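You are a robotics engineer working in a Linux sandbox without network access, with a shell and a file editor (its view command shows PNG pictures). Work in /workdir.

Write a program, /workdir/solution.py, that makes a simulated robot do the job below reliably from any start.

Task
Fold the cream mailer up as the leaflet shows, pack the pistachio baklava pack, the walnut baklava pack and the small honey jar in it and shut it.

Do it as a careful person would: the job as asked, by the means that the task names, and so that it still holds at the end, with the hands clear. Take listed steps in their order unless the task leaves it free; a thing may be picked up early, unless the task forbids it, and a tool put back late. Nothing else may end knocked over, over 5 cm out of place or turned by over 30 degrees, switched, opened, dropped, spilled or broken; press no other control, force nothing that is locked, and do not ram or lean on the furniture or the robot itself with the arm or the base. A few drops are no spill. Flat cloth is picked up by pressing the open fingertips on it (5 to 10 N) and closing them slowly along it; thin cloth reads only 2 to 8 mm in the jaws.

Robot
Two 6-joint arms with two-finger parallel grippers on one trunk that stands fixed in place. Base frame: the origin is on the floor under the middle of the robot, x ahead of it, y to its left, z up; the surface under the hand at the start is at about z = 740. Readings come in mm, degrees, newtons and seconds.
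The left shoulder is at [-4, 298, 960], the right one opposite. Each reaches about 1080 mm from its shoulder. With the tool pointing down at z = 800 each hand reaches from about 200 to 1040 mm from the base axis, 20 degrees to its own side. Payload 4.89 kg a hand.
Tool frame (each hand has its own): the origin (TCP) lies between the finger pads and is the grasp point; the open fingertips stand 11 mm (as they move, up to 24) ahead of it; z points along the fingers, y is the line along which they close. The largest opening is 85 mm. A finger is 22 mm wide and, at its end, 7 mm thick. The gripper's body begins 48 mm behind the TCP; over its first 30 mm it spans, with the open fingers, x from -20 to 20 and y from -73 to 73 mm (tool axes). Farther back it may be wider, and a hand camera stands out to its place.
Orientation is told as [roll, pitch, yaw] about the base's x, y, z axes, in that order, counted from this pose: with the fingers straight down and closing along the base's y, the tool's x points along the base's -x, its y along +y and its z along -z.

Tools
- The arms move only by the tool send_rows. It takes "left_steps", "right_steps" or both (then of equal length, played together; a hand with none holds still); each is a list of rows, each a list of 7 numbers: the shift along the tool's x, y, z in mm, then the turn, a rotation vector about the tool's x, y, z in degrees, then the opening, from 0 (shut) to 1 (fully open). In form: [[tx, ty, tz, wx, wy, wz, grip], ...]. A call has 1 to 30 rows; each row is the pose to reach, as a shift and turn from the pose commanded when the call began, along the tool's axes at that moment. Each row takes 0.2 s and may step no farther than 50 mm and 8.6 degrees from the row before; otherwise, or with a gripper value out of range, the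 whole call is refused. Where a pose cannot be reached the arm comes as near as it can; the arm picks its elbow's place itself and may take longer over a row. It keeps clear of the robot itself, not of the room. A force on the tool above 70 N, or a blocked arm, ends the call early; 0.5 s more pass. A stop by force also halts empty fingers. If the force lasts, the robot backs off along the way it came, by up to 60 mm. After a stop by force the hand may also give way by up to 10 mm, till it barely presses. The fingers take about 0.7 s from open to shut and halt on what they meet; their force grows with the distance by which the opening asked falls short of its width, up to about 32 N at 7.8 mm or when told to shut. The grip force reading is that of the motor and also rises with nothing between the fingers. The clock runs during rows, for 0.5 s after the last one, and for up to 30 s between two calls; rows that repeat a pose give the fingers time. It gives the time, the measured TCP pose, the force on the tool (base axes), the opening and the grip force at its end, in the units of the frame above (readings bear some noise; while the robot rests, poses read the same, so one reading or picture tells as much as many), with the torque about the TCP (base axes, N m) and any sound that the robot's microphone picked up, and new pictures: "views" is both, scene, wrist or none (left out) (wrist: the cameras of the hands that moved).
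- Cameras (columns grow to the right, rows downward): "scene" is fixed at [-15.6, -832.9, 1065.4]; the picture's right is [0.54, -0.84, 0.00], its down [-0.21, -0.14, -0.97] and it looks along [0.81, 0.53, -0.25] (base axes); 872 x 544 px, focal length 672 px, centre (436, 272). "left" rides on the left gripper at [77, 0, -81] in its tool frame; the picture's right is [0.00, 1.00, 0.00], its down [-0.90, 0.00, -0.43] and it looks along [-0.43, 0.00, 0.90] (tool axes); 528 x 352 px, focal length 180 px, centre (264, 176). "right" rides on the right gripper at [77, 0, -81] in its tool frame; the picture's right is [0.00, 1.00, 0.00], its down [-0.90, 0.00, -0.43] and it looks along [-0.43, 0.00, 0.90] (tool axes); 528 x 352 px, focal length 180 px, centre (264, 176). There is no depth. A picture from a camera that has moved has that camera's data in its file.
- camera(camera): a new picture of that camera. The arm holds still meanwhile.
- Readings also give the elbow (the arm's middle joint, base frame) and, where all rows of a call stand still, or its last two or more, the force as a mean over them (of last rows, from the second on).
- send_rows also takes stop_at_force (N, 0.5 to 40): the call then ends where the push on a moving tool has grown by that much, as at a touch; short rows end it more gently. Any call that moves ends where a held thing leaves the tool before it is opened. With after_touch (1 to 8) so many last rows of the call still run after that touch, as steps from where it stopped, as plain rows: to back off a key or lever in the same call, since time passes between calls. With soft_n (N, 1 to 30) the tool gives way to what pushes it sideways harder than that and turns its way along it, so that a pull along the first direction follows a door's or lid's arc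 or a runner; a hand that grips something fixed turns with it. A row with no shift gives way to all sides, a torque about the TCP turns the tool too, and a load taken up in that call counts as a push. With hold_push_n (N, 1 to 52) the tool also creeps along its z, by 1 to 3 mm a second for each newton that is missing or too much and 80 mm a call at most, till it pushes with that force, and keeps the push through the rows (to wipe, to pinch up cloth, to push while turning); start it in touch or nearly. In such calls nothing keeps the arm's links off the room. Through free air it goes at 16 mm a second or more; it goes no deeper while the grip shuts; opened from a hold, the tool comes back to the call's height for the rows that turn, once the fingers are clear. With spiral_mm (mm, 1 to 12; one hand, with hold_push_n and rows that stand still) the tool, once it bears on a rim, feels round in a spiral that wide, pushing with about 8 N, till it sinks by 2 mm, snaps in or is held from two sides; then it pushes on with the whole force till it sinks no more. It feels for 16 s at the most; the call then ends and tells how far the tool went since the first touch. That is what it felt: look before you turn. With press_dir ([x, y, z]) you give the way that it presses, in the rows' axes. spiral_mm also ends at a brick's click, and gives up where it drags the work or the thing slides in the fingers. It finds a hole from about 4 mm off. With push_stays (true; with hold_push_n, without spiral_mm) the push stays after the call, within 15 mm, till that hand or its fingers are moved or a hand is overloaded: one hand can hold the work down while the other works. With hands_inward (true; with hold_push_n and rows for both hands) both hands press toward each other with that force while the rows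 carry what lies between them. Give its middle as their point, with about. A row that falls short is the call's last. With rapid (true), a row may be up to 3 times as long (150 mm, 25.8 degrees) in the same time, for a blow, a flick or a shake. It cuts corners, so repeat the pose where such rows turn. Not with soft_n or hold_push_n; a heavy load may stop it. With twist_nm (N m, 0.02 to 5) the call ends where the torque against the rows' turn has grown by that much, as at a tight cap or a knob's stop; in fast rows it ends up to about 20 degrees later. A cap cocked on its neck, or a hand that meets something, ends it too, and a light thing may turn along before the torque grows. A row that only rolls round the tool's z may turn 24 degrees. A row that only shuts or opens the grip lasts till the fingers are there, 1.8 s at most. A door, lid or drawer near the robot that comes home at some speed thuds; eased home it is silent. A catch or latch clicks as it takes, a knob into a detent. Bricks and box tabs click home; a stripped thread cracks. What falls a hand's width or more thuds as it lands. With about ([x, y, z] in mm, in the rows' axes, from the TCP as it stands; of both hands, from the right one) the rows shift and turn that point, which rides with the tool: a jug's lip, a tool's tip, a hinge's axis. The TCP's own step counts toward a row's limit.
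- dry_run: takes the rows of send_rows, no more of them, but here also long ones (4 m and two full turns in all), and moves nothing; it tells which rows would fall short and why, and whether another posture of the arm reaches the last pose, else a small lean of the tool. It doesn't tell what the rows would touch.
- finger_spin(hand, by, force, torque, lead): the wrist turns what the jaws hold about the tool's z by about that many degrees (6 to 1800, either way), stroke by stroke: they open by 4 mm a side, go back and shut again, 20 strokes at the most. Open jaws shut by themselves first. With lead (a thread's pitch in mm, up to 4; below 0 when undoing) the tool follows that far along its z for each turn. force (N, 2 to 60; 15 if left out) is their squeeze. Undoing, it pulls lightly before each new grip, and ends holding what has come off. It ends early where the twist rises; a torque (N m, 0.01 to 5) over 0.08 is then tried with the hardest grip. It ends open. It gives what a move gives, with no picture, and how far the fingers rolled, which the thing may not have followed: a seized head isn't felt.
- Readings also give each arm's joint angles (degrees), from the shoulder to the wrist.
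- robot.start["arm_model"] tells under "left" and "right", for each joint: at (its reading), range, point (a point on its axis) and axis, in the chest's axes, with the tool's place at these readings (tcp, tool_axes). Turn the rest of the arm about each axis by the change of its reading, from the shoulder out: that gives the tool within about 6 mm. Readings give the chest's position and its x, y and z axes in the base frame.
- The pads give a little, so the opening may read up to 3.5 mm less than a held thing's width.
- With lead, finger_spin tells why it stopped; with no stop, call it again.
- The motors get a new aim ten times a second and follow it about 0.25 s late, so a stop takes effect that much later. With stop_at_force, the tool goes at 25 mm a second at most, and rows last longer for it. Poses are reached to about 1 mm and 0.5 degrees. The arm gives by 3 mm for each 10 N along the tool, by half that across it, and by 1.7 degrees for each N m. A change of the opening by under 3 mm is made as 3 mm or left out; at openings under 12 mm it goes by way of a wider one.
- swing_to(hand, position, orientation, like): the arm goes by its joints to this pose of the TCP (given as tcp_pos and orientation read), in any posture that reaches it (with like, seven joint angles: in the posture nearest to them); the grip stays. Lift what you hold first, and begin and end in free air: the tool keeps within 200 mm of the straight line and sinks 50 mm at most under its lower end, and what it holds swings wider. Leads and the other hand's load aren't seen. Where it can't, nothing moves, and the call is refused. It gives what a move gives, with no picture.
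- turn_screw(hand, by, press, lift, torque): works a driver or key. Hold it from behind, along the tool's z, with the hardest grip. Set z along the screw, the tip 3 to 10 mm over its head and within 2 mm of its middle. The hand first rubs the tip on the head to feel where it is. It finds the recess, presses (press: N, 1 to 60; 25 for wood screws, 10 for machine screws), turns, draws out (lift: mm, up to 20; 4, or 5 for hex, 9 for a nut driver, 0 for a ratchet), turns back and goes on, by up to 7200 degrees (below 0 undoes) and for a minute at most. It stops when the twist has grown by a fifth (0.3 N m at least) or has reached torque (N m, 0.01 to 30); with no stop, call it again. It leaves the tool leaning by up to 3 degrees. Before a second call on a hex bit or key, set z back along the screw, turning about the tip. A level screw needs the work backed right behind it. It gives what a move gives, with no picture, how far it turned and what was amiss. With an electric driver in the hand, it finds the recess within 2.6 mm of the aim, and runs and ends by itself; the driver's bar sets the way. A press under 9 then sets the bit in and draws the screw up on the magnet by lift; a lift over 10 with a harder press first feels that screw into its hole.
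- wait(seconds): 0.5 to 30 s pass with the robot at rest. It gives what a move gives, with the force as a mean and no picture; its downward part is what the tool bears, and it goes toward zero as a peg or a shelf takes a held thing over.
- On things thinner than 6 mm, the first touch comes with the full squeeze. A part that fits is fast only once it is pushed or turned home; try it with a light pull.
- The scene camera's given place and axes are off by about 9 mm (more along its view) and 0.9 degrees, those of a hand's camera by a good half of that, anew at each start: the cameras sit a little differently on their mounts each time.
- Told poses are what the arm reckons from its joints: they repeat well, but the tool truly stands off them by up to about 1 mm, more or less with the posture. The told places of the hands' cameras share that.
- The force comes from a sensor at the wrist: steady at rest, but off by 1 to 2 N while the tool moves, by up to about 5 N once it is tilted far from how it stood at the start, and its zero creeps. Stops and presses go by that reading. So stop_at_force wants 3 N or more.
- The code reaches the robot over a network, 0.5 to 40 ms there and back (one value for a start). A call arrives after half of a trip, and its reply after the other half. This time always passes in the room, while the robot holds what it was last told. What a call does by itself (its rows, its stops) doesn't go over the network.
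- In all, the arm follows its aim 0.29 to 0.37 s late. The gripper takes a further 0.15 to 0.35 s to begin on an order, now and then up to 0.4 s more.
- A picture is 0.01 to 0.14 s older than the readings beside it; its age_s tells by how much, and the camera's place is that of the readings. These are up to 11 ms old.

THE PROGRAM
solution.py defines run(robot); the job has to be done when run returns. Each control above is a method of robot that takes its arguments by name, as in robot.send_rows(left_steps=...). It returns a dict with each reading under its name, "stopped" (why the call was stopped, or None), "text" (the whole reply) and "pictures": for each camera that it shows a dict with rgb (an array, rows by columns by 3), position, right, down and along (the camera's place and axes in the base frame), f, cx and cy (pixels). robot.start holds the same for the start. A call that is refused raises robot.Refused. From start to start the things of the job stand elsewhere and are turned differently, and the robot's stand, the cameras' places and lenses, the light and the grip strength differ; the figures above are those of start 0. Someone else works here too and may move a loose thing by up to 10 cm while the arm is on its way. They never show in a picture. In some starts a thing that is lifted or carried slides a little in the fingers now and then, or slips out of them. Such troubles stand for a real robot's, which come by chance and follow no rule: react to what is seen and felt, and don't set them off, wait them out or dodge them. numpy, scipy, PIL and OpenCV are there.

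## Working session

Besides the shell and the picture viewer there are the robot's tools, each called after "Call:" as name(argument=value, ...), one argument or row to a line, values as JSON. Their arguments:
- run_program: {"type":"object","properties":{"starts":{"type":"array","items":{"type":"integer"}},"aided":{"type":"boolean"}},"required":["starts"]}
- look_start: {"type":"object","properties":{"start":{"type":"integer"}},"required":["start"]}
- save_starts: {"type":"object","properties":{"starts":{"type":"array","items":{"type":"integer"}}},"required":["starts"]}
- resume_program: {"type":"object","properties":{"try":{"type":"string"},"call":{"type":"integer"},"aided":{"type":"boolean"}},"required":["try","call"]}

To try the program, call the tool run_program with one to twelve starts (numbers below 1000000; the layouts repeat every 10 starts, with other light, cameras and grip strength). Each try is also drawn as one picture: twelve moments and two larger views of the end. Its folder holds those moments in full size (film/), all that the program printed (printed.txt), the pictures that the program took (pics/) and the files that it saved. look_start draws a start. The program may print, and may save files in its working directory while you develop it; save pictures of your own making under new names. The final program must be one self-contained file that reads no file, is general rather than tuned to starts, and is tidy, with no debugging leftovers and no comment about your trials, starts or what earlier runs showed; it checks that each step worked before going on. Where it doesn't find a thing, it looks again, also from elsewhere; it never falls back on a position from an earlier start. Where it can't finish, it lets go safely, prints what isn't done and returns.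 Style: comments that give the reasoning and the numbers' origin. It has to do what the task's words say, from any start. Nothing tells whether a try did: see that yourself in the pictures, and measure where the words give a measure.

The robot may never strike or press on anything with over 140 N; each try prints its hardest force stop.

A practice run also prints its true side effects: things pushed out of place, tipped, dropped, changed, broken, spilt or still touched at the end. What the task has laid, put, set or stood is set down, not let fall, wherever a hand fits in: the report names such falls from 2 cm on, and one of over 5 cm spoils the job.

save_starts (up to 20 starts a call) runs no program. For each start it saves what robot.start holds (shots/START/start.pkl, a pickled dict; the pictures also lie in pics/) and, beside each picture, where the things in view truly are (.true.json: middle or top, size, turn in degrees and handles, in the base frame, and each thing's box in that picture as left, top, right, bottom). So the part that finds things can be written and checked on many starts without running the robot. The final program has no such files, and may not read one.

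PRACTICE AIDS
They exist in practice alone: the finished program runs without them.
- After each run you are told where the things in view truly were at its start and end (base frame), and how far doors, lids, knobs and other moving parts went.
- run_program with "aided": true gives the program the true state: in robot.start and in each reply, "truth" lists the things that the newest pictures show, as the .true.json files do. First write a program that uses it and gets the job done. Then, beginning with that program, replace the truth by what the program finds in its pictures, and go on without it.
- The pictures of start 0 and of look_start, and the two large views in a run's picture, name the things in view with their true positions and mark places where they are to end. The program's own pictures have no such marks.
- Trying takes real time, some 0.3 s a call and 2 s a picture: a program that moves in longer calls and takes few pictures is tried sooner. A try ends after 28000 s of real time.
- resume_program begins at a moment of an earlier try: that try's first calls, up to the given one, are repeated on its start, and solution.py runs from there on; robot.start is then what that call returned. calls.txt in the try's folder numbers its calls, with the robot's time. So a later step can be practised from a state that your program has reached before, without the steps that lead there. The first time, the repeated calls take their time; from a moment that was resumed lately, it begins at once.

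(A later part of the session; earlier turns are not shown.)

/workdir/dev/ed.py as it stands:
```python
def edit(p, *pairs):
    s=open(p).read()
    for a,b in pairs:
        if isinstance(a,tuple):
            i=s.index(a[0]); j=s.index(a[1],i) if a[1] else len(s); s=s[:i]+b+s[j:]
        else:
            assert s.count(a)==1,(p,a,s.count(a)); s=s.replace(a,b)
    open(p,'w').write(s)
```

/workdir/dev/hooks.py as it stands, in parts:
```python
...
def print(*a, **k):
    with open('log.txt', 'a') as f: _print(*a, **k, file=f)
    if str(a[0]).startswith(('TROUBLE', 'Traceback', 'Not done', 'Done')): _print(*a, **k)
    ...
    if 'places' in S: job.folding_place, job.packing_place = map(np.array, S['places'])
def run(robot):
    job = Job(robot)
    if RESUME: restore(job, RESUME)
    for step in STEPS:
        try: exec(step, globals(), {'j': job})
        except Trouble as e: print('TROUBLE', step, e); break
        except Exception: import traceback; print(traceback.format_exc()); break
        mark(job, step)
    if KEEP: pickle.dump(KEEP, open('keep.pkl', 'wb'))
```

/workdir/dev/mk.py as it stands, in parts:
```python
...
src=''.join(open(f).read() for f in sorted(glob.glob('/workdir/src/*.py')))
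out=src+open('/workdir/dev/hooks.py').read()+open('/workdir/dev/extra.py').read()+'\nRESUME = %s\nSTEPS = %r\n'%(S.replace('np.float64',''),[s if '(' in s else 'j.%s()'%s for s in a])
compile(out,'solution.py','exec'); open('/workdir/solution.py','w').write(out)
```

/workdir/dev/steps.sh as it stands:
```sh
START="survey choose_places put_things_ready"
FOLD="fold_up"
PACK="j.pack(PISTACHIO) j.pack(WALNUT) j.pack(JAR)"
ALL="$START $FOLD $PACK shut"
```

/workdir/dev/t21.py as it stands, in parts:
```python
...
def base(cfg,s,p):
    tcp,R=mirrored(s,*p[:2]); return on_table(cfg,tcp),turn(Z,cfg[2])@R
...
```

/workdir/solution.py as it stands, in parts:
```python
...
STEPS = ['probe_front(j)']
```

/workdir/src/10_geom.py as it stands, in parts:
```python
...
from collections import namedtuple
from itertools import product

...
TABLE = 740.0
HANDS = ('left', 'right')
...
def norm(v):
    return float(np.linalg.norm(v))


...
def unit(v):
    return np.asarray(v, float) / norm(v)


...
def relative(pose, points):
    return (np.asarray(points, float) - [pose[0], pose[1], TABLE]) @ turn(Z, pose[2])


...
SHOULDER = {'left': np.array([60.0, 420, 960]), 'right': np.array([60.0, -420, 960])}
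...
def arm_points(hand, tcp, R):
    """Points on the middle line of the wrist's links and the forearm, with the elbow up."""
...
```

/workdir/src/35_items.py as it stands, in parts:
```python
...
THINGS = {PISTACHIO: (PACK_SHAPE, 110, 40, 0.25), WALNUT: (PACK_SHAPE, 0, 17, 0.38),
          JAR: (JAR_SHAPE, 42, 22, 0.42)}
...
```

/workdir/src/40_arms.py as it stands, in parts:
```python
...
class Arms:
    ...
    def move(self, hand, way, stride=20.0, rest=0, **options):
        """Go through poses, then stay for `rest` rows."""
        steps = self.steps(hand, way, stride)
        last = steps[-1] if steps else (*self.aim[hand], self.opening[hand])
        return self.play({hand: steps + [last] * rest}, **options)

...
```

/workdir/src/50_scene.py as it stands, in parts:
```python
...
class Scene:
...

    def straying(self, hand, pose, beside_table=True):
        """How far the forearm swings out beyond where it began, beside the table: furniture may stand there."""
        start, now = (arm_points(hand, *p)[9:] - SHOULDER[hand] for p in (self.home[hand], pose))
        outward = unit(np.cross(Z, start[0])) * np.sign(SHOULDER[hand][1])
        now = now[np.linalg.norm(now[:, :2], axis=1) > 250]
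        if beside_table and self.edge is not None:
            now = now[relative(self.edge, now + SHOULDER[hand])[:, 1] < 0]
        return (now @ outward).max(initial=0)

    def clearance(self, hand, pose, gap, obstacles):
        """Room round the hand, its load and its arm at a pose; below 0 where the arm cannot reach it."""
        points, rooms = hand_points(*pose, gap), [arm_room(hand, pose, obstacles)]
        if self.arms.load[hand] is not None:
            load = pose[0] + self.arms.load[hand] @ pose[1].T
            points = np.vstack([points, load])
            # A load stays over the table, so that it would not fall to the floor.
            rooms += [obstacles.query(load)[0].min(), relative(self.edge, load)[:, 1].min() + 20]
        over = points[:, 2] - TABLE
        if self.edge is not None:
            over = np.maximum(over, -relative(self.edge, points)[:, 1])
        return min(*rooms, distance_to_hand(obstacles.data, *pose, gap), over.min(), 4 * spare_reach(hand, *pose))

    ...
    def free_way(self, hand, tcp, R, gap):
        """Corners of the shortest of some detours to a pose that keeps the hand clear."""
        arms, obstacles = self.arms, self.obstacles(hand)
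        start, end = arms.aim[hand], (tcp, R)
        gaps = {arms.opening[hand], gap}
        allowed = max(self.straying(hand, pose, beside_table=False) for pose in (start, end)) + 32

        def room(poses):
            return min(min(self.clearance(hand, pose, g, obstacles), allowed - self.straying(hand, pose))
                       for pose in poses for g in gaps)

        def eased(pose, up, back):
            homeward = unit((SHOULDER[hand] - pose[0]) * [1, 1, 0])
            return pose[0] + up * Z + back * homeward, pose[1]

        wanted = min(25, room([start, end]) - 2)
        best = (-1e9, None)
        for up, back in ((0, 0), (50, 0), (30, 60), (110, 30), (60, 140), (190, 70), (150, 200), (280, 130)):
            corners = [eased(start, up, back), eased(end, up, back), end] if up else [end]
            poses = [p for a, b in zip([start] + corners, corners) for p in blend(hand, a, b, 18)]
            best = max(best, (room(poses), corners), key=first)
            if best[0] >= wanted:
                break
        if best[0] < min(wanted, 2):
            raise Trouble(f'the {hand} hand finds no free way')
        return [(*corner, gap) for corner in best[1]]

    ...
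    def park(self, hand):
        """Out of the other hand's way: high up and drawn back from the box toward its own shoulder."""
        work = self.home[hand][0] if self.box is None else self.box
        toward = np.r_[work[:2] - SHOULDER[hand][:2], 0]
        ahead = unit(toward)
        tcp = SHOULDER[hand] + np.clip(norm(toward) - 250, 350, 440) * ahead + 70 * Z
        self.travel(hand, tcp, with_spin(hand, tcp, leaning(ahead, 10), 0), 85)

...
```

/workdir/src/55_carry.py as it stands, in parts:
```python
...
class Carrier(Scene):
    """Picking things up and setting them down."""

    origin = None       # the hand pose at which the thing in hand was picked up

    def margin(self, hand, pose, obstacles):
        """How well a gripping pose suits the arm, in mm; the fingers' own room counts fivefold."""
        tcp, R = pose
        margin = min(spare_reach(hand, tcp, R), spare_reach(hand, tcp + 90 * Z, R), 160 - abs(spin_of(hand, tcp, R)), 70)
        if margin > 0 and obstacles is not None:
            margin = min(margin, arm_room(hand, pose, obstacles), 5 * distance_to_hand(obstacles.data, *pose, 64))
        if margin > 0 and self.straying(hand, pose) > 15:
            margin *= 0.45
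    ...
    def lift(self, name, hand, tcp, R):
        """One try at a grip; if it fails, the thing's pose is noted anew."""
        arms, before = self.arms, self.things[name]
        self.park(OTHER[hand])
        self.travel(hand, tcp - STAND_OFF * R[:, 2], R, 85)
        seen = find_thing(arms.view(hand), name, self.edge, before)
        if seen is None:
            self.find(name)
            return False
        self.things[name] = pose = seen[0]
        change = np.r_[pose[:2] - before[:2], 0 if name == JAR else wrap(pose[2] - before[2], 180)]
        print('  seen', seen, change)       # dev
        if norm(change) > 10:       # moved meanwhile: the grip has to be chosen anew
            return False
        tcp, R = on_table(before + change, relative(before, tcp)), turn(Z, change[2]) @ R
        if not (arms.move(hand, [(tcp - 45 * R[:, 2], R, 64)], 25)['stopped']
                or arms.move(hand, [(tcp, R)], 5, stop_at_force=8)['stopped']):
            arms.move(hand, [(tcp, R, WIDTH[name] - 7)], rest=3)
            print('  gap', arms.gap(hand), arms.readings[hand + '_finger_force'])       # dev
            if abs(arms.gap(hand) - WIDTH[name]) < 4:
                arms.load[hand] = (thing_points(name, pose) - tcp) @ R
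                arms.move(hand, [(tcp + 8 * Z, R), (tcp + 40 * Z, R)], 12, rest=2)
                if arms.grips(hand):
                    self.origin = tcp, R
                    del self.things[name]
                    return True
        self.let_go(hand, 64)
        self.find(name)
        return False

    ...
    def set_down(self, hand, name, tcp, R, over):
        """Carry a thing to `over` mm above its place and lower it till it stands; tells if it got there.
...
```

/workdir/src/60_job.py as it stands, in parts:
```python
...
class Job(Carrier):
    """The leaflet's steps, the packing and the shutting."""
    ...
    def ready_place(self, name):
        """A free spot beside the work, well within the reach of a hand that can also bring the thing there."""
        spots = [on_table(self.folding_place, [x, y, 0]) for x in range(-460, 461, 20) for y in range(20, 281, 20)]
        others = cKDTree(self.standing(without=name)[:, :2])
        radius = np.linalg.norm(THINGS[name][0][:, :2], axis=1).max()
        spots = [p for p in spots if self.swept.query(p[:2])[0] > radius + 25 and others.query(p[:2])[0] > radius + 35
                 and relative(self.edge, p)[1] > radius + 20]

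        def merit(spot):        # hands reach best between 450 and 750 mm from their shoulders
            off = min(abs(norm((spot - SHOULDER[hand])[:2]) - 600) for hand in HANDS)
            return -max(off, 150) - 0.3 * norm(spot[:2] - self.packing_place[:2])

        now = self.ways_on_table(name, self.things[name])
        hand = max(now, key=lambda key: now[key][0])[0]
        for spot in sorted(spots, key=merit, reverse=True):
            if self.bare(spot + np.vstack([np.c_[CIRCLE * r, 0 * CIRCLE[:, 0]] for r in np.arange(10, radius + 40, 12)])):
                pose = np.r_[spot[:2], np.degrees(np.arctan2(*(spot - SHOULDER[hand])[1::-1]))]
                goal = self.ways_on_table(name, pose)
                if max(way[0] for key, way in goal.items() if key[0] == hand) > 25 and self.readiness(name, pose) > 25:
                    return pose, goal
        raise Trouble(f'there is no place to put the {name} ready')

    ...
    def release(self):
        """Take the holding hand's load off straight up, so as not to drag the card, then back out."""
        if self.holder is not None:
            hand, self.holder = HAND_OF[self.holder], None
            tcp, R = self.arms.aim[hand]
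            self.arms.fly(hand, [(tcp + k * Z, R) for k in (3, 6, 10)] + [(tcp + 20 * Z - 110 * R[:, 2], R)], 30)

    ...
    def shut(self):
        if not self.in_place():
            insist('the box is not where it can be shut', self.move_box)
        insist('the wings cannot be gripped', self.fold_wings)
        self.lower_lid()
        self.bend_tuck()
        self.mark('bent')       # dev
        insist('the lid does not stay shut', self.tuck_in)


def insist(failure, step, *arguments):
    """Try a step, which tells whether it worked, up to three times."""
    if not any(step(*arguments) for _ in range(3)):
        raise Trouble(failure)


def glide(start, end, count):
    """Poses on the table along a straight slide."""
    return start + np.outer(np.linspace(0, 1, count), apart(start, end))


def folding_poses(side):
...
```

```bash
cd /workdir && sed -i 's/for x in range(-460, 461, 20)/for x in range(-600, 601, 20)/' src/60_job.py && (python3 dev/sim.py 1 3 2 5 r0 r1 r2 r3 r4 r5 r6 r7 r8 r9 > /tmp/a.txt & python3 dev/sim.py 4 8 7 r10 r11 r12 r13 r14 r15 r16 r17 r18 r19 > /tmp/b.txt; wait); cat /tmp/a.txt /tmp/b.txt | cut -c1-330
```

```text
  from [ 397.3 -702.9  844.7] [ 0.3 -0.2 -0.9] to [ 689.5 -506.9  786.3] [ 0.1 -0.1 -1. ] spins -21 9 other [ 351.   90. 1030.] box [ 747. -359. -119.]
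    0 0 arm/hand/reach/stray/all [ 140.    32.   327.8 -134.4   32. ] [0.  0.5 0.  0.1 0.5] ends -0.0 -0.0
    50 0 arm/hand/reach/stray/all [ 140.    32.5  322.4 -134.4   32.5] [0.  1.  0.  0.2 1. ] ends -0.0 -0.0
    110 30 arm/hand/reach/stray/all [ 140.    32.5  303.9 -106.7   32.5] [0.  1.  0.  0.3 1. ] ends -0.0 -0.0
    190 70 arm/hand/reach/stray/all [140.   32.5 297.9 -77.5  32.5] [0.  1.  0.  0.4 1. ] ends -0.0 -0.0
    150 200 arm/hand/reach/stray/all [ 140.    32.5   99.5 -360.3   32.5] [0.  1.  0.2 0.3 1. ] ends -0.0 -0.0
    280 130 arm/hand/reach/stray/all [140.   32.5 289.6 -44.9  32.5] [0.  1.  0.  0.5 1. ] ends -0.0 -0.0
1 TROUBLE the right hand finds no free way at xpr>/raise_back_wall/bring_to_edge/slide_blank/approach/travel/free_way/free_way cpu 4 draws 0 {'reach': 33, 'spin': 110, 'stray': (-91, 'put_things_ready/set_down/set_down'), 'arm-arm': 143, 'arm-hand': 98}
3 ok cpu 10 draws 1 {'reach': 15, 'spin': 37, 'stray': (-107, 'fold_up/roll_side/right_wall/travel'), 'arm-arm': 42, 'arm-hand': 52}
2 ok cpu 9 draws 0 {'reach': 30, 'spin': 70, 'stray': (-287, 'pack/put_in/pick_up/lift'), 'arm-arm': 42, 'arm-hand': 52}
5 ok cpu 9 draws 0 {'reach': 17, 'spin': 37, 'stray': (-143, 'fold_up/fold_ear/travel'), 'arm-arm': 42, 'arm-hand': 52}
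r0 ok cpu 8 draws 1 {'reach': 9, 'spin': 37, 'stray': (-86, 'fold_up/roll_side/right_wall/travel'), 'arm-arm': 42, 'arm-hand': 52}
  from [1027.3 -302.2  812.4] [ 0.4  0.2 -0.9] to [ 398.2 -727.5  812.4] [ 0.3 -0.3 -0.9] spins -22 -21 other [ 355.    93.5 1030. ] box [ 747.5 -341.  -129.7]
    0 0 arm/hand/reach/stray/all [ 140.    17.7  210.1 -128.6    8.9] [0.  0.8 1.  0.9 0.8] ends -0.0 -0.0
    50 0 arm/hand/reach/stray/all [ 140.    67.6  185.8 -128.6   40. ] [0.  0.8 0.  0.8 1. ] ends -0.0 -0.0
    110 30 arm/hand/reach/stray/all [ 140.    77.6  193.6 -100.9   40. ] [0.  1.  0.9 0.7 1. ] ends -0.0 -0.0
    190 70 arm/hand/reach/stray/all [140.   77.6 173.3 -71.   40. ] [0.  1.  0.9 0.6 1. ] ends -0.0 -0.0
    150 200 arm/hand/reach/stray/all [ 140.    75.9 -118.5 -368.2 -118.5] [0.  1.  0.9 0.8 0.9] ends -0.0 -0.0
    280 130 arm/hand/reach/stray/all [140.   77.6 147.5 -33.3  37.3] [0.  1.  0.9 0.6 0.7] ends -0.0 -0.0
r1 TROUBLE the right hand finds no free way at one/put_things_ready/set_down/set_down/travel/free_way/free_way cpu 4 draws 0 {'reach': 15, 'spin': 110, 'stray': (-109, 'put_things_ready/set_down/set_down/let_go'), 'arm-arm': 138, 'arm-hand': 94}
r2 ok cpu 9 draws 0 {'reach': 25, 'spin': 70, 'stray': (-263, 'fold_up/raise_back_wall/see_box/travel'), 'arm-arm': 42, 'arm-hand': 52}
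r3 ok cpu 10 draws 1 {'reach': 17, 'spin': 37, 'stray': (-107, 'fold_up/roll_side/right_wall/travel'), 'arm-arm': 42, 'arm-hand': 52}
r4 ok cpu 11 draws 1 {'reach': 19, 'spin': 37, 'stray': (-139, 'fold_up/roll_side/right_wall/travel'), 'arm-arm': 42, 'arm-hand': 52}
r5 ok cpu 10 draws 0 {'reach': 16, 'spin': 38, 'stray': (-133, 'fold_up/fold_ear/travel'), 'arm-arm': 42, 'arm-hand': 52}
r6 ok cpu 8 draws 0 {'reach': 34, 'spin': 41, 'stray': (-218, 'pack/put_in/set_down/set_down/travel'), 'arm-arm': 42, 'arm-hand': 52}
r7 ok cpu 8 draws 0 {'reach': 34, 'spin': 66, 'stray': (-277, 'fold_up/raise_back_wall/see_box/travel'), 'arm-arm': 42, 'arm-hand': 52}
r8 ok cpu 12 draws 0 {'reach': 20, 'spin': 38, 'stray': (-210, 'pack/put_in/pick_up/lift'), 'arm-arm': 42, 'arm-hand': 52}
r9 ok cpu 9 draws 0 {'reach': 29, 'spin': 66, 'stray': (-278, 'fold_up/raise_back_wall/see_box/travel'), 'arm-arm': 42, 'arm-hand': 52}
4 ok cpu 12 draws 0 {'reach': 11, 'spin': 37, 'stray': (-181, 'put_things_ready/set_down/set_down'), 'arm-arm': 42, 'arm-hand': 52}
8 ok cpu 12 draws 0 {'reach': 24, 'spin': 39, 'stray': (-170, 'put_things_ready/set_down/set_down/travel'), 'arm-arm': 42, 'arm-hand': 52}
7 ok cpu 8 draws 0 {'reach': 17, 'spin': 35, 'stray': (-66, 'fold_up/fold_ear/travel'), 'arm-arm': 42, 'arm-hand': 52}
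  from [ 377.2 -748.5  843.4] [ 0.3 -0.3 -0.9] to [ 658.2 -545.3  786.3] [ 0.1 -0.1 -1. ] spins -21 7 other [ 336.3   77.5 1030. ] box [ 721.2 -399.7 -121.1]
    0 0 arm/hand/reach/stray/all [ 140.    32.5  254.7 -136.    32.5] [0.  0.9 0.  0.1 0.9] ends -0.0 -0.0
    50 0 arm/hand/reach/stray/all [ 140.    32.5  245.9 -136.    32.5] [0.  1.  0.  0.2 1. ] ends -0.0 -0.0
    110 30 arm/hand/reach/stray/all [ 140.    32.5  226.9 -112.4   32.5] [0.  1.  0.  0.4 1. ] ends -0.0 -0.0
    190 70 arm/hand/reach/stray/all [140.   32.5 217.8 -82.2  32.5] [0.  1.  0.  0.5 1. ] ends -0.0 -0.0
    150 200 arm/hand/reach/stray/all [ 129.4   32.5  -15.7 -371.6  -15.7] [0.2 1.  0.1 0.2 0.1] ends -0.0 -0.0
    280 130 arm/hand/reach/stray/all [140.   32.5 202.2 -48.5  32.5] [0.  1.  0.  0.6 1. ] ends -0.0 -0.0
r10 TROUBLE the right hand finds no free way at xpr>/raise_back_wall/bring_to_edge/slide_blank/approach/travel/free_way/free_way cpu 5 draws 1 {'reach': 36, 'spin': 76, 'stray': (-117, 'put_things_ready/set_down/set_down'), 'arm-arm': 149, 'arm-hand': 100}
r11 ok cpu 10 draws 0 {'reach': 16, 'spin': 38, 'stray': (-102, 'fold_up/roll_side/right_wall/travel'), 'arm-arm': 42, 'arm-hand': 52}
r12 ok cpu 9 draws 0 {'reach': 23, 'spin': 71, 'stray': (-244, 'fold_up/raise_back_wall/see_box/travel'), 'arm-arm': 42, 'arm-hand': 52}
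r13 ok cpu 10 draws 1 {'reach': 12, 'spin': 37, 'stray': (-87, 'fold_up/roll_side/right_wall/travel'), 'arm-arm': 42, 'arm-hand': 52}
r14 ok cpu 14 draws 2 {'reach': 15, 'spin': 38, 'stray': (-167, 'put_things_ready/set_down/set_down'), 'arm-arm': 42, 'arm-hand': 52}
  from [ 427.4 -593.1  820.9] [ 0.1 -0.1 -1. ] to [ 687.4 -373.2  863.9] [ 0.   0.2 -1. ] spins 12 -87 other [ 345.9   85.5 1030. ] box [ 699.4 -328.1 -105. ]
    0 0 arm/hand/reach/stray/all [116.4  10.9 385.4 -82.7   9.1] [0.9 0.9 0.  0.  0.7] ends -82.6640155427278 -0.0
    50 0 arm/hand/reach/stray/all [116.4  10.9 363.2 -82.7  10.9] [1.  1.  0.  0.1 1. ] ends -0.0 -0.0
    110 30 arm/hand/reach/stray/all [116.4  10.9 344.7 -59.1  10.9] [1.  1.  0.  0.3 1. ] ends -0.0 -0.0
    190 70 arm/hand/reach/stray/all [116.4  10.9 338.7 -43.2  10.9] [1.  1.  0.  0.4 1. ] ends -0.0 -0.0
    150 200 arm/hand/reach/stray/all [116.4  10.9 124.   -4.8 -75.9] [1.  1.  0.1 0.6 0.2] ends -0.0 -0.0
    280 130 arm/hand/reach/stray/all [116.4  10.9 329.9 -16.6 -10. ] [1.  1.  0.  0.5 0.3] ends -0.0 -0.0
r15 TROUBLE the right hand finds no free way at one/pack/insist/<genexpr>/put_in/set_down/set_down/travel/free_way/free_way cpu 11 draws 0 {'reach': 21, 'spin': 84, 'stray': (-138, 'fold_up/roll_side/right_wall/travel'), 'arm-arm': 74, 'arm-hand': 65}
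r16 ok cpu 9 draws 0 {'reach': 29, 'spin': 39, 'stray': (-211, 'fold_up/fold_ear/travel'), 'arm-arm': 42, 'arm-hand': 52}
r17 ok cpu 9 draws 0 {'reach': 7, 'spin': 34, 'stray': (-104, 'fold_up/fold_ear/travel'), 'arm-arm': 42, 'arm-hand': 51}
r18 ok cpu 10 draws 0 {'reach': 9, 'spin': 39, 'stray': (-146, 'put_things_ready/set_down/set_down'), 'arm-arm': 42, 'arm-hand': 52}
r19 ok cpu 10 draws 0 {'reach': 28, 'spin': 67, 'stray': (-285, 'fold_up/raise_back_wall/see_box/travel'), 'arm-arm': 42, 'arm-hand': 52}
```

```bash
cd /workdir && cat > /tmp/e.py <<'E'
exec(open('dev/ed.py').read())
edit('src/50_scene.py',
(('    def straying(self','    def clearance('),'''    def straying(self, hand, pose, anywhere=False):
        """How far the forearm swings out beyond where it began.

        As a rule that only counts where furniture may stand: beside the table and off the robot's base.
        """
        start, now = (arm_points(hand, *p)[9:] - SHOULDER[hand] for p in (self.home[hand], pose))
        outward = unit(np.cross(Z, start[0])) * np.sign(SHOULDER[hand][1])
        counts = np.linalg.norm(now[:, :2], axis=1) > 250
        if self.edge is not None:
            counts &= relative(self.edge, now + SHOULDER[hand])[:, 1] < 0
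        return (now[counts | anywhere] @ outward).max(initial=0)

'''),
('beside_table=False','anywhere=True'))
E
python3 /tmp/e.py; (python3 dev/sim.py 1 r1 r21 r22 r23 r24 r25 r26 r27 > /tmp/a.txt & python3 dev/sim.py r10 r15 r28 r29 r30 r31 r32 r33 r34 > /tmp/b.txt; wait); cat /tmp/a.txt /tmp/b.txt | cut -c1-250
```

```text
1 ok cpu 9 draws 0 {'reach': 23, 'spin': 38, 'stray': (-131, 'fold_up/raise_back_wall/bring_to_edge/slide_blank/travel'), 'arm-arm': 42, 'arm-hand': 52}
r1 ok cpu 9 draws 0 {'reach': 15, 'spin': 38, 'stray': (-129, 'fold_up/roll_side/right_wall/travel'), 'arm-arm': 42, 'arm-hand': 52}
r21 ok cpu 9 draws 0 {'reach': 24, 'spin': 38, 'stray': (-164, 'put_things_ready/set_down/set_down/let_go'), 'arm-arm': 42, 'arm-hand': 52}
r22 ok cpu 9 draws 0 {'reach': 29, 'spin': 69, 'stray': (-277, 'fold_up/raise_back_wall/see_box/travel'), 'arm-arm': 42, 'arm-hand': 52}
r23 ok cpu 11 draws 1 {'reach': 17, 'spin': 37, 'stray': (-147, 'pack/put_in/pick_up/lift/travel'), 'arm-arm': 42, 'arm-hand': 20}
r24 ok cpu 10 draws 1 {'reach': 7, 'spin': 37, 'stray': (-158, 'put_things_ready/set_down/set_down'), 'arm-arm': 42, 'arm-hand': 52}
r25 ok cpu 9 draws 0 {'reach': 20, 'spin': 38, 'stray': (-140, 'fold_up/fold_ear/travel'), 'arm-arm': 42, 'arm-hand': 52}
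r26 ok cpu 9 draws 0 {'reach': 29, 'spin': 41, 'stray': (-203, 'pack/put_in/pick_up/lift/travel'), 'arm-arm': 42, 'arm-hand': 52}
r27 ok cpu 11 draws 1 {'reach': (3, 'fold_up/roll_side/right_wall/travel'), 'spin': 33, 'stray': -32, 'arm-arm': 42, 'arm-hand': 47}
r10 ok cpu 10 draws 1 {'reach': 16, 'spin': 38, 'stray': (-130, 'fold_up/raise_back_wall/bring_to_edge/slide_blank/travel'), 'arm-arm': 42, 'arm-hand': 52}
r15 ok cpu 10 draws 0 {'reach': 21, 'spin': 37, 'stray': (-138, 'fold_up/roll_side/right_wall/travel'), 'arm-arm': 42, 'arm-hand': 52}
r28 TROUBLE the walnut baklava pack is out of reach at one/put_things_ready/pick_up/draw_aside/draw_aside cpu 3 draws 1 {'reach': 8, 'spin': 80, 'stray': -10, 'arm-arm': 151, 'arm-hand': 105}
r29 ok cpu 9 draws 0 {'reach': 33, 'spin': 65, 'stray': (-279, 'fold_up/raise_back_wall/see_box/travel'), 'arm-arm': 42, 'arm-hand': 52}
r30 ok cpu 9 draws 1 {'reach': 17, 'spin': 37, 'stray': (-127, 'fold_up/roll_side/right_wall/travel'), 'arm-arm': 42, 'arm-hand': 52}
r31 ok cpu 9 draws 0 {'reach': 22, 'spin': 37, 'stray': (-102, 'fold_up/roll_side/right_wall/travel'), 'arm-arm': 42, 'arm-hand': 52}
r32 ok cpu 9 draws 0 {'reach': 22, 'spin': 70, 'stray': (-253, 'fold_up/raise_back_wall/see_box/travel'), 'arm-arm': 42, 'arm-hand': 52}
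r33 TROUBLE there is no place to put the pistachio baklava pack ready at one/put_things_ready/ready_place cpu 3 draws 0 {'reach': 43, 'spin': 110, 'stray': 0, 'arm-arm': 156, 'arm-hand': 112}
r34 TROUBLE the walnut baklava pack is out of reach at one/put_things_ready/pick_up/draw_aside/draw_aside cpu 2 draws 0 {'reach': 31, 'spin': 110, 'stray': (-46, 'put_things_ready/set_down/set_down/travel'), 'arm-arm': 109, 'arm-hand': 73}
```

```bash
cd /workdir && cat > /tmp/e.py <<'E'
exec(open('dev/ed.py').read())
edit('src/55_carry.py',
("    origin = None       # the hand pose at which the thing in hand was picked up\n",
 "    carried = None      # the thing last picked up\n    origin = None       # the hand pose at which that was\n"),
("self.origin = tcp, R\n","self.carried, self.origin = name, (tcp, R)\n"))
edit('src/60_job.py',
("        insist('the lid does not stay shut', self.tuck_in)\n",
'''        insist('the lid does not stay shut', self.tuck_in)

    def clear_hand(self, hand):
        """Put back what the hand carries, let go of the card, back out and park."""
        arms = self.arms
        if arms.load[hand] is not None:
            self.set_down(hand, self.carried, *self.origin, 40)
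        self.release()
        tcp, R = arms.aim[hand]
        if tcp[2] < TABLE + 200:
            arms.move(hand, [(tcp, R, max(arms.opening[hand], 26))], rest=2)
            arms.move(hand, [(tcp - 80 * R[:, 2], R)], 12, stop_at_force=15)
        self.park(hand)
'''))
open('src/70_run.py','w').write('''

def run(robot):
    job = Job(robot)
    steps = [('finding the mailer and the things', job.survey),
             ('choosing where to work', job.choose_places),
             ('making room', job.put_things_ready),
             ('folding the mailer up', job.fold_up),
             *((f'packing the {name}', partial(job.pack, name)) for name in THINGS),
             ('shutting the lid', job.shut)]
    try:
        while steps:
            steps[0][1]()
            steps.pop(0)
        print('Done: the mailer is folded, packed and shut.')
    except (Trouble, robot.Refused) as trouble:
        print(f'Not done: {", ".join(text for text, _ in steps)}; {trouble}.')
    for hand in sorted(HANDS, key=lambda hand: job.arms.load[hand] is None):
        try:
            job.clear_hand(hand)
        except (Trouble, robot.Refused) as trouble:
            print(f'The {hand} hand is not parked: {trouble}.')
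''')
edit('src/10_geom.py',("from itertools import product","from functools import partial\nfrom itertools import product"))
edit('dev/hooks.py',("    if KEEP: pickle","    for hand in HANDS if 'shut' in STEPS[-1] else ():\n        try: job.clear_hand(hand)\n        except Exception: import traceback; print(traceback.format_exc())\n    if KEEP: pickle"))
E
python3 /tmp/e.py; . dev/steps.sh; python3 dev/mk.py $ALL
```

```text
(no output)
```

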